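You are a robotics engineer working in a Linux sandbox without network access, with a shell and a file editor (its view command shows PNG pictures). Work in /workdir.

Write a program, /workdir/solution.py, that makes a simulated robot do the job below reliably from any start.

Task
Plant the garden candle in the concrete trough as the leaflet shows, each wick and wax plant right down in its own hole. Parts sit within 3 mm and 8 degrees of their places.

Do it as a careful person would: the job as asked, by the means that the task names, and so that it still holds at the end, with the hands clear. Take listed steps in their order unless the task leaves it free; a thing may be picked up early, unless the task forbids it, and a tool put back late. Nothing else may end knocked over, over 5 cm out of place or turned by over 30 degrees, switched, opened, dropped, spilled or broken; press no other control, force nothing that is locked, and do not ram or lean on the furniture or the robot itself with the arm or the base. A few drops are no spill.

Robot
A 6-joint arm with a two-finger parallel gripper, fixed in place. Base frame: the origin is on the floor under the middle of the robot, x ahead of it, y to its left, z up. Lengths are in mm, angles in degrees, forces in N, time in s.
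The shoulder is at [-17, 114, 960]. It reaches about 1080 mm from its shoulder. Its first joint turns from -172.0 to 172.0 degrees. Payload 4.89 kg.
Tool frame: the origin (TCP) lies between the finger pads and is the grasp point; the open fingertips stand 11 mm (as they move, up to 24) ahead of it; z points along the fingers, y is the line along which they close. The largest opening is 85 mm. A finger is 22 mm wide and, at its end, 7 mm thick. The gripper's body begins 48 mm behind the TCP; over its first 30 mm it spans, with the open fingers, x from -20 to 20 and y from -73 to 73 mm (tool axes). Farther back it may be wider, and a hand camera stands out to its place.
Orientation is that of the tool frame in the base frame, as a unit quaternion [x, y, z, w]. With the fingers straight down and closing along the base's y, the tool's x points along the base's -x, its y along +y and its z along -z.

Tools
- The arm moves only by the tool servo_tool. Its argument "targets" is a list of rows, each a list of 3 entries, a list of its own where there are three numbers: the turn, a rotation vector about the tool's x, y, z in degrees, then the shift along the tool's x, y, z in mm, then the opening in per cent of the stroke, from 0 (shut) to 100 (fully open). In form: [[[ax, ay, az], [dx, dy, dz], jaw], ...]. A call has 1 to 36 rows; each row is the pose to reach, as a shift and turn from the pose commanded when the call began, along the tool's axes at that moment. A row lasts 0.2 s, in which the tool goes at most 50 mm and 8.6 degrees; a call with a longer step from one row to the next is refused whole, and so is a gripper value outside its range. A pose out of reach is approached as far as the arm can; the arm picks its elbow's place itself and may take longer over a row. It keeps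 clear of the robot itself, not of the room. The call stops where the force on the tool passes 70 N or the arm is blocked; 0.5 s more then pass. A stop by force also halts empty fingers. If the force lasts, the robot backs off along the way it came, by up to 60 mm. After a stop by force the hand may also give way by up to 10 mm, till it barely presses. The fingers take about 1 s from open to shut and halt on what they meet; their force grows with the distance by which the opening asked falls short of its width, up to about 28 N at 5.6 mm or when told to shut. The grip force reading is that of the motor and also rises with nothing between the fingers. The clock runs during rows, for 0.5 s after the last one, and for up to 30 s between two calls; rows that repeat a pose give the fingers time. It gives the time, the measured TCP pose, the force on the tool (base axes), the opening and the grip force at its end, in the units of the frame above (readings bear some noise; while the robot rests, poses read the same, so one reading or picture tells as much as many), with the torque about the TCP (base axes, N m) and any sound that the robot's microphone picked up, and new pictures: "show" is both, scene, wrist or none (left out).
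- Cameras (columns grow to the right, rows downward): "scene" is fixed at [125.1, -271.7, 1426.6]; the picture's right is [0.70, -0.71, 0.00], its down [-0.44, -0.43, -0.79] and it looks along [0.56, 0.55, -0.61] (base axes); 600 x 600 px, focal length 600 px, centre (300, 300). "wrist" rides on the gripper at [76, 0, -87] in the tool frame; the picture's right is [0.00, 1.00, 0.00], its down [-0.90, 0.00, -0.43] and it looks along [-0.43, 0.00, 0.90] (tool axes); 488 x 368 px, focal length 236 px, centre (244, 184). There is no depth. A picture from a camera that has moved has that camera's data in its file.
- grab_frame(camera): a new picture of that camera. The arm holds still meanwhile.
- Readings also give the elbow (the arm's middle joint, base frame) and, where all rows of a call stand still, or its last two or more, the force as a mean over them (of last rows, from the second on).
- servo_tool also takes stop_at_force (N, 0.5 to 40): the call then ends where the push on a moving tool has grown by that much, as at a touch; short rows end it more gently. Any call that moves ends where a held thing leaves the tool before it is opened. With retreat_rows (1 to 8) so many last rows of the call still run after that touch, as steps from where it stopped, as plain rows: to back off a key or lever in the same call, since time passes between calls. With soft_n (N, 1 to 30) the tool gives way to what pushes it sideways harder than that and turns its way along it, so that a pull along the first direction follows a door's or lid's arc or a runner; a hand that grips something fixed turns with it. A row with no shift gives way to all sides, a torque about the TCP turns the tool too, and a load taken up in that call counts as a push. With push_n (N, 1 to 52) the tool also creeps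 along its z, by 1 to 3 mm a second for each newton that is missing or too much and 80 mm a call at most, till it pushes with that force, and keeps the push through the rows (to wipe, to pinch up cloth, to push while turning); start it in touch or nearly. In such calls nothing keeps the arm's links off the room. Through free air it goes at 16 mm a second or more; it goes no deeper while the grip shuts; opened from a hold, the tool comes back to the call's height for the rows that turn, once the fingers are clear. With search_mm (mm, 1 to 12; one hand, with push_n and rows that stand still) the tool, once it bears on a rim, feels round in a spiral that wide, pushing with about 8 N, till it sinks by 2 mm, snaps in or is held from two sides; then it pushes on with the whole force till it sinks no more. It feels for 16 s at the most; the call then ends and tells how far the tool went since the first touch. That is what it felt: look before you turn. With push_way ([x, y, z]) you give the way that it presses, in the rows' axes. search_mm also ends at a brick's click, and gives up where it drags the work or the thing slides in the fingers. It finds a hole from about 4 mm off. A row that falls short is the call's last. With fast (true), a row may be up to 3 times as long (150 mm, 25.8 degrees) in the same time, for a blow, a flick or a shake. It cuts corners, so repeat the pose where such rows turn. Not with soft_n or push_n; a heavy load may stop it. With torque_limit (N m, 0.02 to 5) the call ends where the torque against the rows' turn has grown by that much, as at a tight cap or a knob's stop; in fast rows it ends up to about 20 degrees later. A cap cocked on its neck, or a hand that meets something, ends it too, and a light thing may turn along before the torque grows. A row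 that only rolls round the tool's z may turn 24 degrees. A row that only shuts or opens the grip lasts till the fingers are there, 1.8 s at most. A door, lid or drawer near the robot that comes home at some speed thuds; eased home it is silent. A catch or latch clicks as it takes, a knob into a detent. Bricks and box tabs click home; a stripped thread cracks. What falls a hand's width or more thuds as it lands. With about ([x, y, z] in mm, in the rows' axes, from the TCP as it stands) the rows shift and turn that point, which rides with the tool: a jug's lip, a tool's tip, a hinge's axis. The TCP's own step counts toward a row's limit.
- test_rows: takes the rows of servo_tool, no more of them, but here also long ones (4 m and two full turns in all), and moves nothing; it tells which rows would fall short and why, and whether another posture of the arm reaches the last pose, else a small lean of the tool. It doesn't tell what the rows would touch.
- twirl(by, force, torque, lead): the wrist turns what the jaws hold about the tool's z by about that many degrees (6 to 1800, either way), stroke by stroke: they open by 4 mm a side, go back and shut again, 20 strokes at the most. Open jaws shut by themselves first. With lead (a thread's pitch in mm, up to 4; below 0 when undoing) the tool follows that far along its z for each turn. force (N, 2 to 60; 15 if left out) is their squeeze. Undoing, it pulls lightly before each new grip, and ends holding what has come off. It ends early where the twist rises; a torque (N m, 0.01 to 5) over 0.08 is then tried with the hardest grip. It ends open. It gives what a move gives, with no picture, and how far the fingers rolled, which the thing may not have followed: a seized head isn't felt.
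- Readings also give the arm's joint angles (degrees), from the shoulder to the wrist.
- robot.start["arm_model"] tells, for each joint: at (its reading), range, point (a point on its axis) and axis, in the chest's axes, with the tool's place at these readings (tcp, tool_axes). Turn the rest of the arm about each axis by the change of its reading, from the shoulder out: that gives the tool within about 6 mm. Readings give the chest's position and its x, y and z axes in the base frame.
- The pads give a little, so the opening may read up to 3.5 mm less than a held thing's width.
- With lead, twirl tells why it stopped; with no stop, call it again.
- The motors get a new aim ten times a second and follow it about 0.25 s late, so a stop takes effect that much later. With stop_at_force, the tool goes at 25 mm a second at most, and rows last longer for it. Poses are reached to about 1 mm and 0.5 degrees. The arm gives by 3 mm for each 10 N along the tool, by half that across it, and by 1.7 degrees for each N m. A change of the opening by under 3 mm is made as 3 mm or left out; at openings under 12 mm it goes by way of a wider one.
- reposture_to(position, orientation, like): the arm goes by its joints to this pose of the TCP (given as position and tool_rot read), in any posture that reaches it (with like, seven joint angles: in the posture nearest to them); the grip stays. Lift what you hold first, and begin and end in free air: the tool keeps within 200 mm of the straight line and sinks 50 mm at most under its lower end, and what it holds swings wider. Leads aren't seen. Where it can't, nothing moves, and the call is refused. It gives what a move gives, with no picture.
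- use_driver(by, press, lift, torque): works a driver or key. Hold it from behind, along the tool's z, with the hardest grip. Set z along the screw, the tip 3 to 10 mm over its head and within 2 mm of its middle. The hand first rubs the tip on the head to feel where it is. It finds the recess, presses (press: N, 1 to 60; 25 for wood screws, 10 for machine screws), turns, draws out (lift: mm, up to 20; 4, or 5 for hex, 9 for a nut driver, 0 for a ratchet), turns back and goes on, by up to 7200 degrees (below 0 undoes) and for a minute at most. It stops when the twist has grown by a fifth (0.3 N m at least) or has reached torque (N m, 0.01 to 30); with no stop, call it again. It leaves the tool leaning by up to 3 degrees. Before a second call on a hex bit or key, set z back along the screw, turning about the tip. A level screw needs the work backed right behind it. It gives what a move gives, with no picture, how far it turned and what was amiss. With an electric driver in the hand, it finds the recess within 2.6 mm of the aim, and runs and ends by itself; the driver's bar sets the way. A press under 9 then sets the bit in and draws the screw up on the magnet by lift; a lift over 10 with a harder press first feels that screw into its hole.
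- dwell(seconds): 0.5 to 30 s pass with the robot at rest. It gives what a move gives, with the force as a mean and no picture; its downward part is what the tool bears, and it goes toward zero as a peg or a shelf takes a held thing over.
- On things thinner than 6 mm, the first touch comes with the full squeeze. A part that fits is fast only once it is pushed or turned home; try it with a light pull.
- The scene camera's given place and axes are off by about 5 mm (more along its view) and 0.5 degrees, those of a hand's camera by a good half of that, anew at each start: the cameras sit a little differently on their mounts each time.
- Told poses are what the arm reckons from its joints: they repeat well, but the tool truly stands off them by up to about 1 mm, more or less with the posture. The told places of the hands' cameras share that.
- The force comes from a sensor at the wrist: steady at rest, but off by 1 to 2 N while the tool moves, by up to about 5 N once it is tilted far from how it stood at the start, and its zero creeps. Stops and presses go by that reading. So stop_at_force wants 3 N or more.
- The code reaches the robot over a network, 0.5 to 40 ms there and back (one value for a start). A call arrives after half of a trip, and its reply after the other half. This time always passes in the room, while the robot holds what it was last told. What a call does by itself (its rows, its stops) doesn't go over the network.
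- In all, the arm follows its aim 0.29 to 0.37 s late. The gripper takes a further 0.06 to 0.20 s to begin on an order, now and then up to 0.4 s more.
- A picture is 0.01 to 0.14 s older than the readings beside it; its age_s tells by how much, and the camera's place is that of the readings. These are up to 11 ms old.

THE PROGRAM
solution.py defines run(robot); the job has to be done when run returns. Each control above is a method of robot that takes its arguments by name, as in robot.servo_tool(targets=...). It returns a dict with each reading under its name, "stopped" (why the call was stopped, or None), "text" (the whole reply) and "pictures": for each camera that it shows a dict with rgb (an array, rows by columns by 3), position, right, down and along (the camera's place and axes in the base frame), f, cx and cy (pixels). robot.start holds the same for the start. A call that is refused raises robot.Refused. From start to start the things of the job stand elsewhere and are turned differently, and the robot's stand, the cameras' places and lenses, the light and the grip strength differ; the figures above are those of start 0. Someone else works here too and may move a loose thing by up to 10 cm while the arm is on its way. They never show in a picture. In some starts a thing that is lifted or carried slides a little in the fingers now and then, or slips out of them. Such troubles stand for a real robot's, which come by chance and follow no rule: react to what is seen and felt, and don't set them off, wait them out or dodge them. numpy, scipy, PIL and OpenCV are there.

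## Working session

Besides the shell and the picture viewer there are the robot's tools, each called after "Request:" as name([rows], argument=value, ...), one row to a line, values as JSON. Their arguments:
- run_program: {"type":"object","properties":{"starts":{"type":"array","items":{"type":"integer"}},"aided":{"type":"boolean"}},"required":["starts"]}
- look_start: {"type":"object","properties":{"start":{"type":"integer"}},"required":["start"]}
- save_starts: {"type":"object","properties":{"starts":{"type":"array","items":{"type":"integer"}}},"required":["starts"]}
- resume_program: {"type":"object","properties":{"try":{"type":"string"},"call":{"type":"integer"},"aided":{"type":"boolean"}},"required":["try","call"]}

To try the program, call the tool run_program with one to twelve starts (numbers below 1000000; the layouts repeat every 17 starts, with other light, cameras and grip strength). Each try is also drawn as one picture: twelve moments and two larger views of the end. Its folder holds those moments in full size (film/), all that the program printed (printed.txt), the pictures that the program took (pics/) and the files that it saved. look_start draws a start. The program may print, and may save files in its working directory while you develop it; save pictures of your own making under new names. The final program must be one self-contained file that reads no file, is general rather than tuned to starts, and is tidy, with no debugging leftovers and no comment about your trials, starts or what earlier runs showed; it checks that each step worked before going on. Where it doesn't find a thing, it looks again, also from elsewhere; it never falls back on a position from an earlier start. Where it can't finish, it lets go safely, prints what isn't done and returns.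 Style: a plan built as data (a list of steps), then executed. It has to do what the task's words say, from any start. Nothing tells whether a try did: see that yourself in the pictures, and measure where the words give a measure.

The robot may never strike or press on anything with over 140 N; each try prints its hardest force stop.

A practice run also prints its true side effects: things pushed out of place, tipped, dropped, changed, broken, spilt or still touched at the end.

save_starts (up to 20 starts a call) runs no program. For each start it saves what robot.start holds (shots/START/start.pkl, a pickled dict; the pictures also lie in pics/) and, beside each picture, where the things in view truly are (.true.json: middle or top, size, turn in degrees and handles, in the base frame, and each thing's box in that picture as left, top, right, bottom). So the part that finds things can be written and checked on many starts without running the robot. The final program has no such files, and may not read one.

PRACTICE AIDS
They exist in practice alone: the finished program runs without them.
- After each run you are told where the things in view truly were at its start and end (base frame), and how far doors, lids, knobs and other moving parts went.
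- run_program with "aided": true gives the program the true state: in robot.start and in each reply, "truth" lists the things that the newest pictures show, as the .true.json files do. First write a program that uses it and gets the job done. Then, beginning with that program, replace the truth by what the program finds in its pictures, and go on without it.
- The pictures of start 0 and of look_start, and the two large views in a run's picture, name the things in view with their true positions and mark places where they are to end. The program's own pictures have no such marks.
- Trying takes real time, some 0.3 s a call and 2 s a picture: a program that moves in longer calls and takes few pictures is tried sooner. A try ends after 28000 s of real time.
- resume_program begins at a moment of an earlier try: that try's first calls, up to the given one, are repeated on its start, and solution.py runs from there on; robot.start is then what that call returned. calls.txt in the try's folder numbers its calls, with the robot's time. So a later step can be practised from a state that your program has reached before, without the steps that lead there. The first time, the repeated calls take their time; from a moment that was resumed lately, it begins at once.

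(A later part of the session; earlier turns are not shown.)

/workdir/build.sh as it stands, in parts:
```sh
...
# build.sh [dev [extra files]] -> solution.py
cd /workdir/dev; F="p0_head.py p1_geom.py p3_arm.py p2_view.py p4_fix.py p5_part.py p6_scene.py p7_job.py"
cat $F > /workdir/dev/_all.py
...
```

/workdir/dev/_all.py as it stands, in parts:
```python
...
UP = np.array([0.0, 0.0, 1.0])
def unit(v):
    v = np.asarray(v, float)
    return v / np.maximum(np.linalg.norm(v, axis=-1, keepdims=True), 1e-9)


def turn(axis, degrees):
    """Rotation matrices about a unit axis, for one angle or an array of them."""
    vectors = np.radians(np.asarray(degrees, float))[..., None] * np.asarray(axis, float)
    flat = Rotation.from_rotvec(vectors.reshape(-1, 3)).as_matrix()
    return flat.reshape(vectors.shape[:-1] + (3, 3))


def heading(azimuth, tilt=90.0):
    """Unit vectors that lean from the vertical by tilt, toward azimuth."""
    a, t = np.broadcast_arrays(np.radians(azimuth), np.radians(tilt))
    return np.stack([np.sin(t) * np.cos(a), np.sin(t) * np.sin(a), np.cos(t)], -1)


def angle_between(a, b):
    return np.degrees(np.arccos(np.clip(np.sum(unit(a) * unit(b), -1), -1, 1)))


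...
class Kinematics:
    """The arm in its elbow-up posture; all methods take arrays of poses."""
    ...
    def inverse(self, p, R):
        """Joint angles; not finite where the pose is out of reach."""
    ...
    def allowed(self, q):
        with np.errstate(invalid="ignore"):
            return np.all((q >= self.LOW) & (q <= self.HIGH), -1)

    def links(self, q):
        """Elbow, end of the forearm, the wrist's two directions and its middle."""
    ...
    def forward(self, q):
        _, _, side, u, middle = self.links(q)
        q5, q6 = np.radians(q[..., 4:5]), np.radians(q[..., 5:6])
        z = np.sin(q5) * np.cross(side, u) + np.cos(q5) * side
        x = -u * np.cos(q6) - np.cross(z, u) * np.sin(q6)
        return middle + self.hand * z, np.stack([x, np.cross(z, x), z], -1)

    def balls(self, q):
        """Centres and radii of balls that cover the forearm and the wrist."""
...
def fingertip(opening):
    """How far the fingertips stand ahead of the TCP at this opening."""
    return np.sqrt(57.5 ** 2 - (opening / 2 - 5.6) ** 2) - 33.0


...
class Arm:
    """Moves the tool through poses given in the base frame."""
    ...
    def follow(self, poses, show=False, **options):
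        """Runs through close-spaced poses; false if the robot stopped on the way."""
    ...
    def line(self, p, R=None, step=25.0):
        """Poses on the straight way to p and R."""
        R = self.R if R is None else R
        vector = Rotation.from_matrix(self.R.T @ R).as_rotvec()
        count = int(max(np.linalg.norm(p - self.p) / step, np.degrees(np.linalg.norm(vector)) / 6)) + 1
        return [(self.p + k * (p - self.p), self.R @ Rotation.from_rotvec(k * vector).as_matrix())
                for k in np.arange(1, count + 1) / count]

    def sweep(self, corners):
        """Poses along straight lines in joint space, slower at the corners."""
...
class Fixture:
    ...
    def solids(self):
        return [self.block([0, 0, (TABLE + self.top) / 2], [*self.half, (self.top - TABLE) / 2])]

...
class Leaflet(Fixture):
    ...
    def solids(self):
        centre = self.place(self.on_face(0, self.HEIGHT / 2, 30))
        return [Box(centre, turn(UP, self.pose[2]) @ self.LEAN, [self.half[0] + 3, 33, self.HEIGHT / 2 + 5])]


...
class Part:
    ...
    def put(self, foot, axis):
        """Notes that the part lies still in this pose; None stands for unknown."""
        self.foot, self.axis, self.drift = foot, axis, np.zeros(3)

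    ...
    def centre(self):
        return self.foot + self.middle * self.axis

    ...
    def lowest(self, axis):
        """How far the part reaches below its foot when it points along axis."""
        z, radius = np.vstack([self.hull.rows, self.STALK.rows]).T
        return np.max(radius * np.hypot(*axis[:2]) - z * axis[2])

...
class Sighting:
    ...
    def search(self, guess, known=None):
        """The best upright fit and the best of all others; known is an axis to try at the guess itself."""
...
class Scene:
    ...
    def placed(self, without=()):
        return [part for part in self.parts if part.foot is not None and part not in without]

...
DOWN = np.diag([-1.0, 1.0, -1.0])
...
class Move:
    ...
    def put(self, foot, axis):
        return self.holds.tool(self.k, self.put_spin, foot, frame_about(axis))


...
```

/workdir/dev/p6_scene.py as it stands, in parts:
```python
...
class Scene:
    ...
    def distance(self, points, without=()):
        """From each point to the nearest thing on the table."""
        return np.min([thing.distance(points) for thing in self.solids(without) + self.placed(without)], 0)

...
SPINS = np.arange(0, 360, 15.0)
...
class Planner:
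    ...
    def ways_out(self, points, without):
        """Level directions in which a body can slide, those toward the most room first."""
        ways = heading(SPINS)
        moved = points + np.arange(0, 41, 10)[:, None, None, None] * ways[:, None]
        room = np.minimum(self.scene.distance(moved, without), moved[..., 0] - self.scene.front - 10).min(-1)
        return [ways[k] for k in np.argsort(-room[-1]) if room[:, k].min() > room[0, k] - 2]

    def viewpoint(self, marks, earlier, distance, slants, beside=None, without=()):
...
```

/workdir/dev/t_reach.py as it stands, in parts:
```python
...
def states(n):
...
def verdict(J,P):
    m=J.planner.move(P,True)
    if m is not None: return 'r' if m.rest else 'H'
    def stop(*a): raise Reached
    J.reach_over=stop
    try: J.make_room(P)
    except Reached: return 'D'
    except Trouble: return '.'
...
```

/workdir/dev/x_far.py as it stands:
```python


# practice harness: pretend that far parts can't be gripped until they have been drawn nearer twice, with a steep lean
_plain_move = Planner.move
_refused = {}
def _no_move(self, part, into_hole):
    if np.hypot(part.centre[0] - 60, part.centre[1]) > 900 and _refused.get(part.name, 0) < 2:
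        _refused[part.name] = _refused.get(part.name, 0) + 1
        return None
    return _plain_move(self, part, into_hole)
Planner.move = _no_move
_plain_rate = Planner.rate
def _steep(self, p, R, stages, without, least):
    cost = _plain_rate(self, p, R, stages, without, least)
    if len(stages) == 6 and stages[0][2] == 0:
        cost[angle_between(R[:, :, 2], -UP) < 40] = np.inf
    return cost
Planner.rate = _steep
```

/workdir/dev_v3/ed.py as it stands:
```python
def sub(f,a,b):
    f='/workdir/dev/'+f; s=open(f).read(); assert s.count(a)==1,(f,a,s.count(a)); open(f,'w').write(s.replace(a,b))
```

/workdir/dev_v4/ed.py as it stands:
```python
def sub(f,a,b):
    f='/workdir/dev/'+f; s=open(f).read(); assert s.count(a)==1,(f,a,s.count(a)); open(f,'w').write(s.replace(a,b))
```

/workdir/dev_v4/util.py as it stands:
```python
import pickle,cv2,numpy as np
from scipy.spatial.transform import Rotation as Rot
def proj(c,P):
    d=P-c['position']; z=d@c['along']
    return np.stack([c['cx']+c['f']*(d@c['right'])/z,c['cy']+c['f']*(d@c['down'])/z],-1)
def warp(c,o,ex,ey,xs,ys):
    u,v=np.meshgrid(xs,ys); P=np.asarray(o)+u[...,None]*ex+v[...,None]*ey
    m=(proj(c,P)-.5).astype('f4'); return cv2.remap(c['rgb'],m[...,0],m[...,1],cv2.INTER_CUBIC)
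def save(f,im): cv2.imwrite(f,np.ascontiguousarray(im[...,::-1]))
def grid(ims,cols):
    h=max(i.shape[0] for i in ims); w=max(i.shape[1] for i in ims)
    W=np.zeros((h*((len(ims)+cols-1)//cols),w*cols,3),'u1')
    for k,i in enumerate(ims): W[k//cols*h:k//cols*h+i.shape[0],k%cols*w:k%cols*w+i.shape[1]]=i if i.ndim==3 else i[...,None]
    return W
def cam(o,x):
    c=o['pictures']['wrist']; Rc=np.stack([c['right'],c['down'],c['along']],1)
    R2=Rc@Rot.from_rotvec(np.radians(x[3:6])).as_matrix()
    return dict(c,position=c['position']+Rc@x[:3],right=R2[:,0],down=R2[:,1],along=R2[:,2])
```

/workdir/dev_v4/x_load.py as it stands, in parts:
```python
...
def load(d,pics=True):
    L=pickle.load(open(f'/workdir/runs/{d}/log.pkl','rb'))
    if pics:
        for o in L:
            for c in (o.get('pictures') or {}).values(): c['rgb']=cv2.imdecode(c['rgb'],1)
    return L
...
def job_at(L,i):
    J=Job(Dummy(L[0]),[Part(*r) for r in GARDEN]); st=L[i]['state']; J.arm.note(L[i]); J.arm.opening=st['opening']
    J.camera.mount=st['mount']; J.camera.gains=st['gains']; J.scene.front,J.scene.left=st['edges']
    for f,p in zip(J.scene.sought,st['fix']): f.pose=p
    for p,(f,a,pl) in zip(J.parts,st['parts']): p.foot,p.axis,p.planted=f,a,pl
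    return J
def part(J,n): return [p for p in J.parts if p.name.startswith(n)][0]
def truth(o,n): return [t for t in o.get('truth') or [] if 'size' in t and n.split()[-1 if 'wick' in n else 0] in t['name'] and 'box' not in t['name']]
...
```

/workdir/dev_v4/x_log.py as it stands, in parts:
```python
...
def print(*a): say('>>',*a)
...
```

```bash
cd /workdir && cat > dev/t_draws.py <<'E'
exec(open('/workdir/dev/x_load.py').read())
for d in sorted(glob.glob(f'/workdir/runs/{sys.argv[1]}_*')):
    d=d.split('/')[-1]; L=load(d,pics=False); print(d)
    last=None
    for i,o in enumerate(L):
        if 'draw' in o.get('tag',''):
            R=Rotation.from_quat(o['tool_rot']).as_matrix()
            print('  ',i,o['part'][:6],o['tag'].split('/')[-1],np.array(o['position'])+24*R[:,2],'lean',round(angle_between(R[:,2],-UP)),'F',o['ft_force'],o['args'].keys() and {k:v for k,v in o['args'].items() if k!='push_way'},(o['stopped'] or '')[:40])
        for t in truth(o,o.get('part') or 'zzz') if o.get('part') else []:
            c=np.array(t['centre'])
            if 'wick' not in t['name'] and np.hypot(c[0]-60,c[1])>850 and (last is None or np.linalg.norm(c-last)>3): last=c; print('      truth',i,t['name'],c,'tilt',t['tilt'],'r',round(np.hypot(c[0]-60,c[1])))
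E
python dev/t_draws.py 026; grep -h ">> " runs/026_*/trace.txt | grep -v "move\|press height"
```

```text
026_start0
      truth 61 round wax cactus [1025.  483.  759.] tilt 122 r 1079
026_start13
      truth 227 yellow wax bloom [880. 622. 759.] tilt 0 r 1029
   233 yellow reach_over [875.9 630.3 841.8] lean 44 F [-0.1, 0.5, -2.0] dict_keys([]) 
   234 yellow feel_down [876.1 631.  801.6] lean 44 F [-0.1, 1.0, -1.7] dict_keys([]) 
   235 yellow feel_down [876.7 631.  785.6] lean 44 F [0.0, 1.2, -1.4] {'stop_at_force': 4} stopped in row 12: the force on the tool
   236 yellow draw [865.5 674.5 763.4] lean 44 F [-0.3, 0.6, -1.8] {'push_n': 4} 
      truth 236 yellow wax bloom [879. 635. 755.] tilt 58 r 1036
   237 yellow draw [865.2 674.2 812.9] lean 44 F [-0.3, 0.5, -2.3] dict_keys([]) 
   244 yellow reach_over [883.5 642.6 833.8] lean 44 F [-0.6, 0.4, -0.9] dict_keys([]) 
   245 yellow feel_down [882.6 642.9 793.6] lean 44 F [-0.4, 0.3, -0.9] dict_keys([]) 
   246 yellow feel_down [882.6 642.8 778.5] lean 44 F [-0.3, 0.0, 0.0] {'stop_at_force': 4} stopped in row 11: the force on the tool
   247 yellow draw [860.5 681.7 768.9] lean 44 F [0.2, 0.1, -0.8] {'push_n': 4} 
      truth 247 yellow wax bloom [868. 655. 758.] tilt 131 r 1040
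   248 yellow draw [860.8 682.  819.4] lean 44 F [-0.1, 0.2, -0.9] dict_keys([]) 
      truth 259 yellow wax bloom [868. 655. 793.] tilt 131 r 1040
026_start16
      truth 100 orange wax rosette [884. 485. 759.] tilt 0 r 956
   105 orange reach_over [890.8 485.  842. ] lean 44 F [1.2, 0.3, -0.8] dict_keys([]) 
   106 orange feel_down [891.4 484.8 801.4] lean 44 F [1.4, 0.1, -0.8] dict_keys([]) 
   107 orange feel_down [891.8 485.5 786.3] lean 44 F [1.0, -0.1, -0.2] {'stop_at_force': 4} stopped in row 11: the force on the tool
   108 orange draw [891.1 530.6 777.5] lean 44 F [1.2, 0.5, 1.2] {'push_n': 4} 
      truth 108 orange wax rosette [883. 508. 759.] tilt 78 r 967
   109 orange draw [891.2 530.3 827.5] lean 44 F [1.7, 0.0, -0.9] dict_keys([]) 
      truth 109 orange wax rosette [897. 513. 759.] tilt 90 r 982
   115 orange reach_over [905.2 517.6 841.7] lean 44 F [1.4, 0.0, -1.1] dict_keys([]) 
   116 orange feel_down [904.7 517.2 799.9] lean 44 F [2.1, 0.1, -0.6] dict_keys([]) 
   117 orange feel_down [904.1 517.4 783.6] lean 44 F [1.3, -0.4, 0.4] {'stop_at_force': 4} stopped in row 12: the force on the tool
      truth 117 orange wax rosette [902. 513. 759.] tilt 90 r 986
   118 orange draw [904.3 562.7 772.1] lean 44 F [1.2, -0.7, -0.5] {'push_n': 4} 
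      truth 118 orange wax rosette [909. 544. 759.] tilt 180 r 1008
   119 orange draw [904.3 562.9 822.1] lean 44 F [1.4, 0.0, -0.8] dict_keys([]) 
      truth 130 orange wax rosette [909. 544. 795.] tilt 179 r 1008
      truth 216 yellow wax bloom [740. 593. 759.] tilt 0 r 902
   220 yellow reach_over [733.4 599.  843. ] lean 44 F [-0.5, -2.0, 2.2] dict_keys([]) 
   221 yellow feel_down [733.2 600.6 802. ] lean 44 F [-0.4, -2.4, 2.8] dict_keys([]) 
   222 yellow feel_down [733.2 600.7 786.1] lean 44 F [-0.4, -2.5, 3.4] {'stop_at_force': 4} stopped in row 11: the force on the tool
   223 yellow draw [732.1 644.9 781.4] lean 44 F [-0.6, -2.7, 2.9] {'push_n': 4} 
      truth 223 yellow wax bloom [733. 630. 759.] tilt 132 r 922
   224 yellow draw [732.2 645.  832. ] lean 44 F [-0.1, -2.4, 2.2] dict_keys([]) 
   229 yellow reach_over [733.2 640.8 835.8] lean 44 F [-0.5, -1.7, 1.3] dict_keys([]) 
   230 yellow feel_down [733.2 640.3 795.2] lean 44 F [0.0, -2.0, 0.8] dict_keys([]) 
   231 yellow feel_down [733.5 640.  775.7] lean 44 F [-0.3, -1.4, 1.9] {'stop_at_force': 4} stopped in row 13: the force on the tool
   232 yellow draw [732.8 685.2 771.9] lean 44 F [-0.7, -1.9, 1.6] {'push_n': 4} 
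      truth 232 yellow wax bloom [735. 647. 759.] tilt 180 r 935
   233 yellow draw [732.6 685.1 822.5] lean 44 F [-0.3, -1.8, 1.1] dict_keys([]) 
      truth 243 yellow wax bloom [735. 647. 794.] tilt 179 r 935
026_start8
      truth 15 yellow wax bloom [881. 496. 758.] tilt 131 r 959
   155 yellow reach_over [885.2 499.7 833.8] lean 44 F [-0.7, 0.9, -0.5] dict_keys([]) 
   156 yellow feel_down [884.8 498.3 793.1] lean 44 F [-1.0, 0.8, -0.1] dict_keys([]) 
   157 yellow feel_down [884.8 498.5 776.6] lean 44 F [-0.7, 0.6, 1.5] {'stop_at_force': 4} stopped in row 12: the force on the tool
   158 yellow draw [930.2 498.5 771.1] lean 44 F [-0.9, 0.5, 0.1] {'push_n': 4} 
      truth 158 yellow wax bloom [904. 497. 755.] tilt 58 r 979
   159 yellow draw [929.9 498.5 820.7] lean 44 F [-0.8, 0.8, 0.5] dict_keys([]) 
   165 yellow reach_over [906.5 492.7 834.4] lean 44 F [-0.7, 0.7, 0.3] dict_keys([]) 
   166 yellow feel_down [906.8 492.2 793.3] lean 44 F [-0.6, 0.8, -0.3] dict_keys([]) 
   167 yellow feel_down [907.2 492.1 777. ] lean 44 F [-0.6, 0.5, 1.2] {'stop_at_force': 4} stopped in row 11: the force on the tool
   168 yellow draw [949.7 503.8 771.8] lean 44 F [-0.8, 0.7, -0.4] {'push_n': 4} 
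      truth 168 yellow wax bloom [926. 500. 755.] tilt 58 r 1000
   169 yellow draw [950.1 504.5 822.3] lean 44 F [-0.8, 0.0, 0.0] dict_keys([]) 
      truth 180 yellow wax bloom [926. 499. 790.] tilt 57 r 999
>> round cactus: the fingers can't get at it
>> round cactus: the fingers can't get at it
>> round cactus: the fingers can't get at it
>> round cactus: the fingers can't get at it
>> round cactus: the fingers can't get at it
>> round cactus: the fingers can't get at it
>> Not done: round cactus
>> All wicks and plants are in their holes.
>> All wicks and plants are in their holes.
>> All wicks and plants are in their holes.
```

```bash
cd /workdir; cat dev/moves.py; for r in 010 014 015 018 019 020 022 023 026; do python dev/moves.py $r 2>&1 | cut -c1-200; done | head -150
```

```text
# lists unexplained changes of true poses (not while that part is being handled)
exec(open('/workdir/dev/x_load.py').read())
for d in sorted(sum([glob.glob(f'/workdir/runs/{a}*') for a in sys.argv[1:]],[]),key=lambda d:(d.split('_')[0],int(d.split('start')[1]))):
    d=os.path.basename(d); L=load(d,False); last={}; out=[]
    for i,o in enumerate(L):
        if not o.get('pictures'): continue
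        for t in o.get('truth') or []:
            if 'size' not in t or 'wick' in t['name'] or 'carton' in t['name'] or 'board' in t['name'] or 'leaflet' in t['name']: continue
            n=t['name']; c=np.array(t['centre'])
            if n in last:
                j,c0,t0=last[n]
                handled=any(L[k].get('part','').startswith(n.split()[0]) and 'shift' in L[k].get('tag','') for k in range(j,i+1))
                if not handled and (np.linalg.norm(c-c0)>3 or abs(t.get('tilt',0)-t0)>8):
                    near=min((np.linalg.norm(np.array(L[k]['position'])-c0),k) for k in range(j,i+1) if 'position' in L[k])
                    out.append(f"#{j}-{i} {n.split()[0]} {c-c0} tilt {t0}->{t.get('tilt')} (tcp {near[0]:.0f} at #{near[1]} {L[near[1]].get('part','')[:6]} {L[near[1]].get('tag','').split('/')[-1]})")
            last[n]=(i,c,t.get('tilt',0))
    if len(out)>6: out=out[:2]+['...']+[x for x in out[2:] if 'teal' not in x]
    print(d,*out,sep='\n   ')
010_start0
   #65-67 round [-127. -303.   93.] tilt 0->15 (tcp 21 at #65 round  pick)
   #67-68 round [  1.  -1. -30.] tilt 15->1 (tcp 13 at #68 round  insert)
   ...
   #68-74 round [  1.   0. -35.] tilt 1->0 (tcp 10 at #69 round  insert)
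   #86-88 orange [ 208. -252.   94.] tilt 0->3 (tcp 21 at #86 orange pick)
   #88-89 orange [-19. -11. -34.] tilt 3->0 (tcp 24 at #88 orange look_at)
   #89-96 orange [  1.   0. -33.] tilt 0->0 (tcp 3 at #91 orange insert)
   #107-109 tall [152. -31.  87.] tilt 0->4 (tcp 16 at #107 tall c pick)
   #109-110 tall [ 10.  16. -24.] tilt 4->0 (tcp 15 at #109 tall c look_at)
   #110-116 tall [  0.  -1. -35.] tilt 0->0 (tcp 3 at #111 tall c insert)
   #128-130 purple [259. 327.  96.] tilt 0->4 (tcp 21 at #128 purple pick)
   #130-131 purple [-20. -11. -34.] tilt 4->1 (tcp 21 at #130 purple look_at)
   #131-137 purple [  0.   1. -35.] tilt 1->0 (tcp 10 at #132 purple insert)
   #168-170 yellow [150. -43.  90.] tilt 0->7 (tcp 22 at #168 yellow pick)
   #170-171 yellow [-29. -22. -26.] tilt 7->0 (tcp 22 at #170 yellow look_at)
   #171-177 yellow [  1.   1. -36.] tilt 0->0 (tcp 10 at #172 yellow insert)
   #187-189 pink [220.  89.  98.] tilt 0->19 (tcp 22 at #187 pink b pick)
   #189-190 pink [-11.  21. -34.] tilt 19->0 (tcp 22 at #189 pink b look_at)
   #190-196 pink [  1.  -1. -36.] tilt 0->0 (tcp 9 at #191 pink b insert)
010_start2
   #0-1 teal [ 0. -5.  0.] tilt 137->137 (tcp 636 at #0  )
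   #1-2 teal [ 1. -6.  0.] tilt 137->137 (tcp 619 at #2  sweep_table)
   ...
   #63-65 round [  34. -362.   94.] tilt 1->3 (tcp 20 at #63 round  pick)
   #65-66 round [-16.  -7. -32.] tilt 3->0 (tcp 19 at #65 round  look_at)
   #66-72 round [  1.  -1. -34.] tilt 0->0 (tcp 7 at #67 round  insert)
   #83-85 orange [ 201. -352.   98.] tilt 0->4 (tcp 21 at #83 orange pick)
   #85-86 orange [  8.  12. -35.] tilt 4->1 (tcp 17 at #86 orange insert)
   #86-92 orange [  0.   0. -36.] tilt 1->0 (tcp 9 at #87 orange insert)
   #104-106 purple [118. 276.  96.] tilt 0->4 (tcp 21 at #104 purple pick)
   #106-107 purple [-21.   0. -34.] tilt 4->0 (tcp 21 at #106 purple look_at)
   #107-113 purple [  0.   0. -35.] tilt 0->0 (tcp 9 at #108 purple insert)
   #126-128 tall [100. 236.  87.] tilt 0->3 (tcp 16 at #126 tall c pick)
   #128-129 tall [ -1.  17. -23.] tilt 3->0 (tcp 15 at #128 tall c look_at)
   #129-135 tall [  0.   0. -36.] tilt 0->0 (tcp 3 at #130 tall c insert)
   #398-400 yellow [  77. -402.   98.] tilt 0->7 (tcp 22 at #398 yellow pick)
   #400-401 yellow [  0.  -3. -36.] tilt 7->0 (tcp 14 at #401 yellow insert)
   #401-409 yellow [  0.   1. -35.] tilt 0->0 (tcp 5 at #403 yellow insert)
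   #421-423 pink [118. 107.  97.] tilt 0->0 (tcp 21 at #421 pink b pick)
   #423-424 pink [ -1.  -1. -34.] tilt 0->0 (tcp 14 at #424 pink b insert)
   #424-431 pink [  1.   0. -36.] tilt 0->0 (tcp 7 at #426 pink b insert)
010_start3
   #63-71 round [-100. -388.   -3.] tilt 121->90 (tcp 17 at #63 round  pick)
   #79-81 round [149. -35.  98.] tilt 90->47 (tcp 21 at #79 round  pick)
   ...
   #81-82 round [ -2.  21. -25.] tilt 47->4 (tcp 21 at #81 round  look_at)
   #82-89 round [  0.  -1. -37.] tilt 4->0 (tcp 13 at #83 round  insert)
   #101-103 orange [ 170. -140.   96.] tilt 0->3 (tcp 21 at #101 orange pick)
   #103-104 orange [ 12.   7. -33.] tilt 3->0 (tcp 15 at #104 orange insert)
   #104-110 orange [  1.  -1. -36.] tilt 0->0 (tcp 8 at #105 orange insert)
   #122-124 purple [220.  88.  97.] tilt 0->4 (tcp 22 at #122 purple pick)
   #124-125 purple [-19.  11. -34.] tilt 4->0 (tcp 22 at #124 purple look_at)
   #125-132 purple [  1.   0. -35.] tilt 0->0 (tcp 3 at #127 purple insert)
   #143-145 tall [190. 327.  86.] tilt 0->4 (tcp 15 at #143 tall c pick)
   #145-146 tall [ 14.  -7. -24.] tilt 4->0 (tcp 16 at #145 tall c look_at)
   #146-152 tall [  0.  -1. -35.] tilt 0->0 (tcp 4 at #147 tall c insert)
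   #163-165 yellow [ 141. -237.   97.] tilt 1->0 (tcp 20 at #163 yellow pick)
   #165-166 yellow [ -1.   1. -34.] tilt 0->1 (tcp 14 at #166 yellow insert)
   #166-172 yellow [  1.   0. -36.] tilt 1->0 (tcp 8 at #167 yellow insert)
   #228-230 pink [125. 403.  97.] tilt 0->1 (tcp 21 at #228 pink b pick)
   #230-231 pink [ -1.  -1. -35.] tilt 1->1 (tcp 15 at #231 pink b insert)
   #231-237 pink [  0.   1. -35.] tilt 1->0 (tcp 10 at #232 pink b insert)
010_start7
   #143-150 purple [-157.  532.   -3.] tilt 157->90 (tcp 16 at #143 purple pick)
   #158-160 purple [ 207. -176.   91.] tilt 90->52 (tcp 21 at #158 purple pick)
   ...
   #160-161 purple [ 20.  34. -26.] tilt 52->2 (tcp 20 at #160 purple look_at)
   #161-167 purple [ -1.   0. -36.] tilt 2->0 (tcp 12 at #162 purple insert)
   #179-181 orange [  98. -441.   98.] tilt 1->4 (tcp 20 at #179 orange pick)
   #181-182 orange [-14.  10. -36.] tilt 4->1 (tcp 21 at #181 orange look_at)
   #182-188 orange [  0.  -1. -35.] tilt 1->0 (tcp 8 at #183 orange insert)
   #200-202 tall [-24. 429.  87.] tilt 0->3 (tcp 15 at #200 tall c pick)
   #202-203 tall [  2.  17. -24.] tilt 3->0 (tcp 15 at #202 tall c look_at)
   #203-210 tall [  0.   0. -36.] tilt 0->0 (tcp 2 at #204 tall c insert)
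   #220-222 round [154.  33.  99.] tilt 0->4 (tcp 15 at #220 round  pick)
   #222-223 round [-15.  -8. -35.] tilt 4->0 (tcp 15 at #222 round  look_at)
   #223-229 round [  0.   0. -36.] tilt 0->0 (tcp 2 at #224 round  insert)
   #279-281 yellow [ 214. -116.   89.] tilt 0->6 (tcp 21 at #279 yellow pick)
   #281-282 yellow [-28. -22. -26.] tilt 6->0 (tcp 21 at #281 yellow look_at)
   #282-288 yellow [  1.   1. -36.] tilt 0->0 (tcp 9 at #283 yellow insert)
   #299-301 pink [205. 230.  91.] tilt 0->7 (tcp 22 at #299 pink b pick)
   #301-302 pink [-18.  28. -28.] tilt 7->0 (tcp 21 at #301 pink b look_at)
   #302-308 pink [  1.   0. -35.] tilt 0->0 (tcp 10 at #303 pink b insert)
010_start8
   #65-67 tall [-57. 178.  87.] tilt 0->4 (tcp 16 at #65 tall c pick)
   #67-68 tall [ 12.  16. -23.] tilt 4->0 (tcp 16 at #67 tall c look_at)
   ...
   #68-74 tall [ -1.   0. -36.] tilt 0->0 (tcp 2 at #69 tall c insert)
   #85-87 round [-59. 173.  94.] tilt 0->3 (tcp 19 at #85 round  pick)
   #87-88 round [  0. -18. -31.] tilt 3->0 (tcp 19 at #87 round  look_at)
   #88-94 round [  0.  -1. -35.] tilt 0->0 (tcp 6 at #89 round  insert)
   #105-107 orange [  78. -199.   95.] tilt 0->4 (tcp 22 at #105 orange pick)
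   #107-108 orange [-13.  18. -35.] tilt 4->0 (tcp 25 at #107 orange look_at)
   #108-115 orange [  1.   0. -32.] tilt 0->0 (tcp 5 at #110 orange insert)
   #127-129 purple [11. 50. 91.] tilt 0->1 (tcp 20 at #127 purple pick)
   #129-130 purple [ 16.  30. -28.] tilt 1->1 (tcp 21 at #129 purple look_at)
   #130-136 purple [  1.   1. -36.] tilt 1->0 (tcp 8 at #131 purple insert)
   #148-155 yellow [-358.   45.   -2.] tilt 131->90 (tcp 14 at #148 yellow pick)
   #162-164 yellow [   3. -139.   53.] tilt 90->18 (tcp 20 at #162 yellow pick)
   #164-165 yellow [ 46. -59.   5.] tilt 18->3 (tcp 24 at #164 yellow look_at)
   #165-172 yellow [  0.   1. -28.] tilt 3->0 (tcp 13 at #168 yellow insert)
   #204-206 pink [236. 136.  98.] tilt 0->1 (tcp 21 at #204 pink b pick)
   #206-207 pink [ -1.   2. -36.] tilt 1->0 (tcp 15 at #207 pink b insert)
   #207-213 pink [  0.  -1. -35.] tilt 0->0 (tcp 10 at #208 pink b insert)
010_start9
   #71-73 tall [-52. 156.  66.] tilt 90->49 (tcp 25 at #71 tall c pick)
   #73-74 tall [-46.  55.  20.] tilt 49->1 (tcp 26 at #73 tall c look_at)
   ...
   #74-80 tall [  0.   0. -35.] tilt 1->0 (tcp 19 at #75 tall c insert)
   #91-93 orange [-144. -370.   98.] tilt 0->3 (tcp 21 at #91 orange pick)
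   #93-94 orange [ -6.  14. -33.] tilt 3->0 (tcp 20 at #94 orange insert)
   #94-101 orange [ -1.   1. -37.] tilt 0->0 (tcp 5 at #96 orange insert)
   #114-116 round [  59. -370.   91.] tilt 1->4 (tcp 22 at #114 round  pick)
   #116-117 round [  7.  16. -28.] tilt 4->0 (tcp 21 at #116 round  look_at)
   #117-123 round [  1.  -1. -35.] tilt 0->0 (tcp 9 at #118 round  insert)
   #135-137 purple [134. 216.  97.] tilt 0->4 (tcp 22 at #135 purple pick)
   #137-138 purple [-19.  10. -34.] tilt 4->0 (tcp 21 at #137 purple look_at)
   #138-144 purple [  1.   0. -35.] tilt 0->0 (tcp 10 at #139 purple insert)
   #156-158 yellow [  38. -224.   90.] tilt 0->7 (tcp 20 at #156 yellow pick)
   #158-159 yellow [-20.  27. -27.] tilt 7->0 (tcp 21 at #158 yellow look_at)
   #159-165 yellow [ -1.   0. -36.] tilt 0->0 (tcp 8 at #160 yellow insert)
   #176-178 pink [116. 199.  89.] tilt 0->4 (tcp 23 at #176 pink b pick)
   #178-179 pink [-19. -13. -33.] tilt 4->0 (tcp 23 at #178 pink b look_at)
   #179-185 pink [  0.   1. -35.] tilt 0->0 (tcp 9 at #180 pink b insert)
010_start10
   #61-63 round [ 139. -421.   94.] tilt 0->4 (tcp 19 at #61 round  pick)
   #63-64 round [-17.  -8. -31.] tilt 4->0 (tcp 20 at #63 round  look_at)
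   ...
   #64-70 round [  1.  -1. -35.] tilt 0->0 (tcp 6 at #65 round  insert)
   #81-83 orange [ 219. -252.   97.] tilt 0->4 (tcp 21 at #81 orange pick)
   #83-84 orange [-18. -11. -34.] tilt 4->0 (tcp 22 at #83 orange look_at)
   #84-90 orange [  0.   1. -36.] tilt 0->0 (tcp 8 at #85 orange insert)
   #101-103 tall [115.  37.  87.] tilt 0->4 (tcp 16 at #101 tall c pick)
   #103-104 tall [  9.  15. -24.] tilt 4->0 (tcp 15 at #103 tall c look_at)
   #104-110 tall [  0.   0. -35.] tilt 0->0 (tcp 4 at #105 tall c insert)
   #122-124 purple [216.  29.  96.] tilt 0->4 (tcp 21 at #122 purple pick)
   #124-125 purple [ 14.  -8. -33.] tilt 4->1 (tcp 21 at #124 purple look_at)
   #125-132 purple [  0.   0. -36.] tilt 1->0 (tcp 5 at #127 purple insert)
   #145-152 yellow [-188. -172.   -3.] tilt 118->90 (tcp 16 at #145 yellow pick)
   #158-160 yellow [ 114. -121.   72.] tilt 90->87 (tcp 21 at #158 yellow pick)
   #160-161 yellow [29. 55. -5.] tilt 87->1 (tcp 21 at #160 yellow look_at)
   #161-168 yellow [ -1.  -1. -36.] tilt 1->0 (tcp 14 at #162 yellow insert)
   #179-186 pink [220.  84.  -2.] tilt 131->90 (tcp 17 at #179 pink b pick)
   #193-195 pink [-126.  331.  101.] tilt 90->32 (tcp 21 at #193 pink b pick)
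   #195-196 pink [  3.  -5. -34.] tilt 32->2 (tcp 17 at #196 pink b insert)
   #196-202 pink [  0.   1. -37.] tilt 2->0 (tcp 11 at #197 pink b insert)
010_start11
   #65-67 round [ 248. -257.   95.] tilt 0->4 (tcp 19 at #65 round  pick)
   #67-68 round [-17.   9. -31.] tilt 4->0 (tcp 19 at #67 round  look_at)
```

```bash
cd /workdir && cat > dev/t_someone.py <<'E'
exec(open('/workdir/dev/x_load.py').read())
for d in sorted(sum([glob.glob(f'/workdir/runs/{a}*') for a in sys.argv[1:]],[]),key=lambda d:(int(d.split('start')[1]),d)):
    d=os.path.basename(d)
    if not os.path.exists(f'/workdir/runs/{d}/log.pkl'): continue
    L=load(d,False); last={}; out=[]; touched=set()
    for i,o in enumerate(L):
        if o.get('part') and re.search('pick|draw',o.get('tag','')) and not o.get('pictures'): touched.add(o['part'].split()[0])
        if not o.get('pictures'): continue
        for t in o.get('truth') or []:
            if 'size' not in t or 'wick' in t['name'] or 'carton' in t['name'] or 'board' in t['name'] or 'leaflet' in t['name']: continue
            n=t['name']; c=np.array(t['centre'])
            if n.split()[0] in touched: continue
            if n in last:
                j,c0,t0=last[n]
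                if np.linalg.norm(c-c0)>25 and not (n.startswith('teal') and t0>130):
                    near=min((np.linalg.norm(np.array(L[k]['position'])-c0),k) for k in range(j,i+1) if 'position' in L[k])
                    out.append(f"#{j}-{i} t{L[i]['clock']:.0f} {n.split()[0]} {c-c0} r {np.hypot(c0[0]-60,c0[1]):.0f}->{np.hypot(c[0]-60,c[1]):.0f} tilt {t0}->{t.get('tilt')} (tcp {near[0]:.0f} {L[near[1]].get('part','')[:6]})")
            last[n]=(i,c,t.get('tilt',0))
    print(d,*out,sep='  |  ')
E
python dev/t_someone.py 010 014 015 018 019 020 022 023 026
```

```text
010_start0
015_start0  |  #149-154 t423 purple [14. 84.  2.] r 551->560 tilt 0->111 (tcp 86 purple)
026_start0  |  #56-61 t166 round [ 59. -12.  -5.] r 1032->1079 tilt 0->122 (tcp 84 round )
014_start1
010_start2
014_start2  |  #79-81 t219 round [ 63. -18.  -5.] r 876->910 tilt 0->122 (tcp 82 round )
019_start2
010_start3  |  #172-177 t447 teal [-68. -13.   1.] r 615->546 tilt 0->137 (tcp 87 teal r)
014_start3
014_start4  |  #15-16 t57 round [21. 67. -7.] r 609->658 tilt 0->90 (tcp 84 round )
015_start5
019_start5
014_start6
010_start7
014_start7  |  #127-129 t328 orange [60. 23.  0.] r 894->954 tilt 0->180 (tcp 77 orange)
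010_start8
015_start8  |  #116-122 t376 purple [-63. -16.   0.] r 638->573 tilt 0->180 (tcp 173 tall c)
019_start8  |  #104-110 t293 purple [-36.  10.  -3.] r 638->608 tilt 0->47 (tcp 85 round )
026_start8
010_start9
015_start9  |  #15-16 t60 concrete [-66.  23.   0.] r 682->630 tilt 0->0 (tcp 283 tall c)
019_start9
010_start10
015_start10
019_start10
010_start11
015_start11
010_start12
014_start12
015_start13
019_start13
026_start13
010_start14
015_start14
019_start14
010_start15
015_start15
019_start15  |  #69-75 t200 yellow [ 17. -43.  -2.] r 851->838 tilt 0->90 (tcp 135 round )
010_start16
014_start16
026_start16
018_start18
018_start19  |  #134-135 t405 orange [62. 63.  1.] r 693->782 tilt 0->135 (tcp 82 orange)
018_start20
018_start21
018_start23  |  #14-15 t54 round [-13.  72.  -4.] r 922->944 tilt 0->132 (tcp 81 round )
018_start24
018_start28
018_start29
019_start29
018_start33  |  #171-172 t437 yellow [-59. -18.   0.] r 902->846 tilt 0->132 (tcp 80 yellow)
022_start1702
022_start1706
023_start3400  |  #156-161 t448 purple [-24.  88.   0.] r 551->522 tilt 0->180 (tcp 89 purple)
023_start3401
023_start3403
023_start3404
023_start3406  |  #235-240 t653 teal [-33. -85.   0.] r 564->514 tilt 0->180 (tcp 86 teal r)
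023_start3407
023_start3411  |  #68-74 t204 pink [42. -6.  0.] r 634->671 tilt 0->132 (tcp 88 purple)  |  #213-214 t608 round [ 18. -49.  -7.] r 689->671 tilt 0->90 (tcp 82 round )
023_start3416
```

```bash
cd /workdir && python - <<'E' && ./build.sh dev && time OMP_NUM_THREADS=1 python dev/t_reach.py '.D'
exec(open('dev/ed.py').read())
sub('p6_scene.py','''        """Level directions in which a body can slide, those toward the most room first."""
        ways = heading(SPINS)
        moved = points + np.arange(0, 41, 10)[:, None, None, None] * ways[:, None]
        room = np.minimum(self.scene.distance(moved, without), moved[..., 0] - self.scene.front - 10).min(-1)
        return [ways[k] for k in np.argsort(-room[-1]) if room[:, k].min() > room[0, k] - 2]
''','''        """Level directions in which a body can slide, those toward free room within easy reach first."""
        scene, ways = self.scene, heading(SPINS)
        moved = points + np.arange(0, 41, 10)[:, None, None, None] * ways[:, None]
        edges = np.minimum(moved[..., 0] - scene.front - 10, scene.left - moved[..., 1])
        room = np.minimum(scene.distance(moved, without), edges).min(-1)
        out = np.linalg.norm((moved[-1].mean(1) - self.kin.base)[:, :2], axis=1)
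        merit = np.minimum(room[-1], 80) - np.maximum(out - 900, 0)
        return [ways[k] for k in np.argsort(-merit) if room[:, k].min() > min(room[0, k] - 2, 35)]
''')
E
```

```text
1848 ../solution.py
0 round cactus 55 0 [1020.  509.  760.] 175 1086 72 .
0 round cactus 55 30 [1006.  533.  760.] 175 1086 97 .
0 round cactus 55 60 [981. 548. 760.] 175 1072 115 D
0 round cactus 55 330 [1020.  480.  760.] 175 1073 44 D
0 round cactus 100 0 [1067.  495.  760.] 175 1122 65 .
0 round cactus 100 30 [1053.  545.  760.] 175 1133 111 .
0 round cactus 100 60 [1017.  581.  760.] 175 1119 144 .
0 round cactus 100 90 [967. 595. 760.] 175 1084 133 .
0 round cactus 100 330 [1053.  445.  760.] 175 1088 14 .
6 round cactus 100 330 [980. 342. 768.] 0 981 14 D
8 yellow bloom 100 30 [966. 546. 755.] 131 1058 143 D
8 yellow bloom 100 300 [929. 410. 755.] 131 961 11 D
13 yellow bloom 55 0 [932. 637. 758.] 50 1080 81 .
13 yellow bloom 55 30 [918. 662. 758.] 50 1083 108 .
13 yellow bloom 55 60 [893. 676. 758.] 50 1073 126 .
13 yellow bloom 55 300 [918. 584. 758.] 50 1038 31 D
13 yellow bloom 55 330 [932. 609. 758.] 50 1063 53 .
13 yellow bloom 100 0 [979. 623. 758.] 50 1110 68 .
13 yellow bloom 100 30 [966. 673. 758.] 50 1128 115 .
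13 yellow bloom 100 60 [929. 709. 758.] 50 1122 153 .
13 yellow bloom 100 90 [879. 723. 758.] 50 1092 160 .
13 yellow bloom 100 330 [966. 573. 758.] 50 1071 18 .
14 purple rosette 100 30 [908.   8. 756.] 132 848 20 .
16 orange rosette 55 330 [937. 473. 765.] 0 996 6 D
16 orange rosette 100 0 [984. 487. 765.] 0 1044 21 D
16 orange rosette 100 30 [970. 537. 765.] 0 1057 70 D
{'H': 0, 'r': 0, 'D': 9, '.': 17}
real	0m5.286s
user	0m8.369s
sys	0m0.212s
```

```bash
cd /workdir && cat > dev/t_far.py <<'E'
__name__='x'
exec(open('/workdir/dev/t_reach.py').read())
cases=[(0,'round cactus',(1025,483),122),(0,'round cactus',(1006,533),122),(0,'round cactus',(967,595),122),(0,'round cactus',(1053,445),122),(13,'yellow bloom',(877,698),131),(13,'yellow bloom',(932,609),131),(13,'yellow bloom',(932,637),131),(13,'yellow bloom',(879,723),131),(13,'yellow bloom',(966,573),131),(14,'purple rosette',(908,8),131)]
azimuth, lean, spin = (a.ravel() for a in np.meshgrid(np.arange(0,360,5), np.arange(20,80,2), SPINS[::3]))
R = Rotation.from_rotvec(heading(azimuth) * lean[:, None], degrees=True).as_matrix() @ turn(UP, spin) @ DOWN
e = np.clip(-3 * R[:, 2], -1, 1) * [11, 7, 0] + fingertip(0) * UP
for n,name,xy,tilt in cases:
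    J=job_at(states(n)[name],1); S=J.scene; PL=J.planner; P=part(J,name); K=J.arm.kin
    ax=heading(90,tilt); P.put(np.array([*xy,740.+P.lowest(ax)])-P.middle*ax*[1,1,0],ax)
    top=P.centre.copy(); top[2]=P.foot[2]+P.lowest(-P.axis)
    print(n,name,xy,'r',round(np.hypot(xy[0]-60,xy[1])),verdict(J,P),[p.name[:5] for p in J.parts if p.planted])
    for low,near in ((12,0),(4,0),(4,6)):
        K.LOW=Kinematics.LOW.copy(); K.LOW[2]=low
        p = top -near*unit([xy[0]-60,xy[1],0]) - (R @ e[..., None])[..., 0]
        q=K.inverse(p,R); al=K.allowed(q)
        if not al.any(): print('   ',low,near,'none'); continue
        r=PL.room(q[al],0,[P]); j=r.argmax(); c,rad=K.balls(q[al][j])
        things=[(f.name,s) for f in S.fixtures for s in f.solids()]+[(p.name,p) for p in S.placed([P])]
        w=min((round((t.distance(c)-rad-7).min(),1),nm,int((t.distance(c)-rad).argmin())) for nm,t in things)
        print('   ',low,near,r[j].round(1),(r>1.5).sum(),q[al][j],lean[al][j],azimuth[al][j],K.links(q[al][j])[1],w)
E
time OMP_NUM_THREADS=1 python dev/t_far.py; python - <<'E'
import pickle
s=pickle.load(open('/workdir/shots/0/start.pkl','rb')); print(s['arm_model'])
E
```

```text
0 round cactus (1025, 483) r 1079 . ['left ', 'right']
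    12 0 -12.9 0 [ 16.3  89.5  12.6 150.5  75.8 -67.2] 50 305 [835.5 227.3 881.8] (np.float64(-12.9), 'left wick', 6)
    4 0 2.2 2 [  17.    92.3    4.6  142.1   80.7 -114.1] 46 300 [838.1 237.9 896.2] (np.float64(2.2), 'left wick', 6)
    4 6 14.7 62 [ 16.7  91.4   4.6 138.5  77.4 -68.4] 44 305 [840.3 233.8 908.6] (np.float64(14.7), 'left wick', 6)
0 round cactus (1006, 533) r 1086 . ['left ', 'right']
    12 0 -35.6 0 [  19.    91.4   12.   156.3   77.2 -109.5] 54 305 [822.  263.  859.2] (np.float64(-35.6), 'left wick', 6)
    4 0 -22.3 0 [ 19.7  93.3   6.  150.3  78.  -64.5] 52 305 [823.4 273.6 872. ] (np.float64(-22.3), 'left wick', 6)
    4 6 -3.8 0 [ 20.7  92.7   4.5 144.9  83.1  23.7] 48 300 [820.9 286.8 890.2] (np.float64(-3.8), 'left wick', 6)
0 round cactus (967, 595) r 1085 . ['left ', 'right']
    12 0 -8.3 0 [  24.9   90.9   13.   157.8   85.9 -108. ] 54 300 [790.3 339.3 858.9] (np.float64(-8.3), 'tall cactus', 8)
    4 0 -3.2 0 [ 25.7  93.8   5.2 150.9  86.6 -62.7] 52 300 [791.  351.4 870.6] (np.float64(-3.2), 'tall cactus', 8)
    4 6 8.1 26 [ 26.3  91.4   8.9 150.2  91.  -19.2] 50 295 [786.6 359.  880.2] (np.float64(8.1), 'tall cactus', 8)
0 round cactus (1053, 445) r 1088 . ['left ', 'right']
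    12 0 -51.0 0 [ 14.1  93.   12.3 164.4  76.3 -68.1] 60 300 [838.1 195.3 833.7] (np.float64(-51.0), 'right wick', 7)
    4 0 -25.2 0 [ 14.4  93.9   6.3 153.1  77.4 -69.3] 54 300 [844.4 201.2 862.3] (np.float64(-25.2), 'right wick', 7)
    4 6 -11.8 0 [ 13.4  92.6   6.  146.5  73.6 -69.3] 50 305 [849.9 188.2 882.4] (np.float64(-11.8), 'right wick', 6)
13 yellow bloom (877, 698) r 1075 . ['left ', 'right', 'tall ', 'purpl', 'round', 'orang', 'pink ', 'teal ']
    12 0 0.8 0 [ 34.1  90.   12.  152.   93.2  32.7] 50 300 [729.3 453.7 878. ] (np.float64(0.8), 'tall cactus', 6)
    4 0 7.2 22 [  36.    93.8    5.6  150.2  102.5 -105. ] 52 290 [716.3 476.5 868.4] (np.float64(7.2), 'pink bloom', 7)
    4 6 18.7 90 [ 36.7  93.9   4.  146.7 102.7 -59.1] 50 290 [711.7 485.  876.6] (np.float64(18.7), 'pink bloom', 7)
13 yellow bloom (932, 609) r 1064 . ['left ', 'right', 'tall ', 'purpl', 'round', 'orang', 'pink ', 'teal ']
    12 0 9.3 10 [ 24.6  87.1  12.7 139.9  76.5 -60.4] 42 315 [797.1 338.1 915.3] (np.float64(9.3), 'tall cactus', 4)
    4 0 12.0 21 [ 25.7  89.3   7.  135.4  80.9 -61. ] 40 310 [794.  353.8 922.2] (np.float64(12.0), 'tall cactus', 7)
    4 6 19.3 76 [ 25.8  87.8   9.  133.9  81.3 -61.3] 38 310 [793.  354.2 930.5] (np.float64(20.2), 'tall cactus', 7)
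13 yellow bloom (932, 637) r 1080 . ['left ', 'right', 'tall ', 'purpl', 'round', 'orang', 'pink ', 'teal ']
    12 0 -26.7 0 [ 26.5  89.8  12.5 151.5  79.7 -13.7] 50 310 [782.9 361.1 877.3] (np.float64(-26.7), 'tall cactus', 4)
    4 0 -14.7 0 [  26.6   92.1    5.5  142.8   80.4 -104.4] 46 310 [787.1 364.7 892.5] (np.float64(-14.7), 'tall cactus', 7)
    4 6 -2.0 0 [ 24.9  91.8   4.3 137.3  72.9  76.4] 44 320 [798.8 343.4 904. ] (np.float64(-2.0), 'tall cactus', 4)
13 yellow bloom (879, 723) r 1092 . ['left ', 'right', 'tall ', 'purpl', 'round', 'orang', 'pink ', 'teal ']
    12 0 none
    4 0 -38.9 0 [ 32.8  96.3   5.1 159.2  83.9 -98.8] 58 310 [738.  437.5 836. ] (np.float64(-38.9), 'pink bloom', 7)
    4 6 -11.9 0 [  34.    94.3    5.1  151.4   89.2 -100.6] 52 305 [732.2 453.3 864.6] (np.float64(-11.9), 'pink bloom', 7)
13 yellow bloom (966, 573) r 1072 . ['left ', 'right', 'tall ', 'purpl', 'round', 'orang', 'pink ', 'teal ']
    12 0 -14.4 0 [ 24.5  88.3  13.1 147.3  86.1 -63.8] 46 300 [796.3 335.7 894.9] (np.float64(-11.1), 'tall cactus', 4)
    4 0 -12.0 0 [ 25.6  89.6  10.6 146.2  90.4 -64.6] 46 295 [791.6 349.9 894. ] (np.float64(-12.0), 'tall cactus', 4)
    4 6 -6.0 0 [ 26.4  89.   10.5 143.4  94.5 -65.4] 44 290 [786.8 361.4 902.1] (np.float64(-6.0), 'tall cactus', 7)
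14 purple rosette (908, 8) r 848 . ['left ', 'right']
    12 0 16.9 1064 [-25.8  66.8  55.2  94.8  22.6 -44.1] 70 345 [ 711.3 -314.3  920.3] (np.float64(57.3), 'white box', 0)
    4 0 16.9 1091 [-25.8  66.8  55.2  94.8  22.6 -44.1] 70 345 [ 711.3 -314.3  920.3] (np.float64(57.3), 'white box', 0)
    4 6 12.3 846 [-26.4  64.5  63.7 109.3  19.1 -40. ] 72 340 [ 679.3 -307.6  899.8] (np.float64(38.8), 'white box', 0)
{'at': [34.13, 6.43, 0.0, 102.48, 108.88, 90.01, 34.08], 'range': [[-170.0, 170.0], [-95.0, 112.0], [0.0, 0.0], [2.0, 164.0], [-66.0, 273.0], [-170.0, 170.0], [-175.0, 175.0]], 'point': [[60.0, 0.0, 0.0], [-17.4, 114.2, 0.0], [-17.4, 114.2, 0.0], [95.5, 32.5, 422.3], [402.4, 240.6, 295.3], [331.2, 345.7, 295.3], [413.9, 401.8, 195.2]], 'axis': [[0.0, 0.0, 1.0], [-0.5611, 0.8278, 0.0], [0.0, 0.0, 0.0], [-0.5611, 0.8278, 0.0], [0.5611, -0.8278, 0.0], [-0.8278, -0.5611, 0.0005], [-0.0003, -0.0004, -1.0]], 'slides': [False, False, False, False, False, False, False], 'tcp': [413.9, 401.7, 53.2], 'tool_axes': [[-1.0, -0.0008, 0.0003], [-0.0008, 1.0, -0.0004], [-0.0003, -0.0004, -1.0]]}
real	0m6.695s
user	0m6.179s
sys	0m0.444s
```

```bash
cd /workdir && cat > dev/e_stretch.py <<'E'


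def run(robot):
    arm = Arm(robot); kin = arm.kin
    q0 = np.array([0., 50, 40, 100, 80, -60])
    arm.follow(arm.sweep([arm.q, np.array([20., 20, 80, 100, 85, 0]), q0]))
    for q3 in (20, 12, 8, 6, 5, 4, 3, 8, 20):
        q = np.array([0., 66 - q3 / 2, q3, 100 + q3 / 2, 80, -60])
        p, R = kin.forward(q)
        try: ok = arm.follow(arm.sweep([arm.q, q]))
        except Trouble as t: ok = str(t)
        print(q3, ok, arm.q, (arm.p - p).round(1), round(arm.clock, 1), (kin.forward(arm.q)[0] - arm.p).round(2))
    arm.follow(arm.sweep([arm.q, np.array([0., 63, 6, 103, 80, -60])]))
    p = arm.p.copy()
    for d in ([0, 0, 10], [0, 0, 0], [-20, 0, 0], [0, 0, 0], [3, 0, 0], [-20, 0, 0]):
        try: ok = arm.follow(arm.line(p + d, step=2), stop_at_force=4)
        except Trouble as t: ok = str(t)
        print(d, ok, arm.q, (arm.p - p).round(1), arm.reply['ft_force'])
E
cat dev/_all.py dev/e_stretch.py > solution.py; python - <<'E'
exec(open('/workdir/dev/x_load.py').read())
K=Kinematics(pickle.load(open('/workdir/shots/0/start.pkl','rb')))
for q in ([20., 20, 80, 100, 85, 0],[0., 50, 40, 100, 80, -60],[0., 56, 20, 110, 80, -60],[0., 63, 6, 103, 80, -60]): print(K.forward(np.array(q))[0],K.forward(np.array(q))[1][:,2])
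E
```

```text
[ 600.2  361.8 1050.1] [-0.   0.1 -1. ]
[ 917.4  176.1 1015.7] [ 0.2  0.2 -1. ]
[1008.8  176.1 1150.7] [ 0.6  0.2 -0.8]
[1020.8  176.1 1151.6] [ 0.6  0.2 -0.8]
```

```bash
cd /workdir && sed -i 's/q0 = np.array(\[0., 50, 40, 100, 80, -60\])/q0 = np.array([0., 42, 40, 100, 80, -60])/' dev/e_stretch.py && cat dev/_all.py dev/e_stretch.py > solution.py
```

```text
(no output)
```

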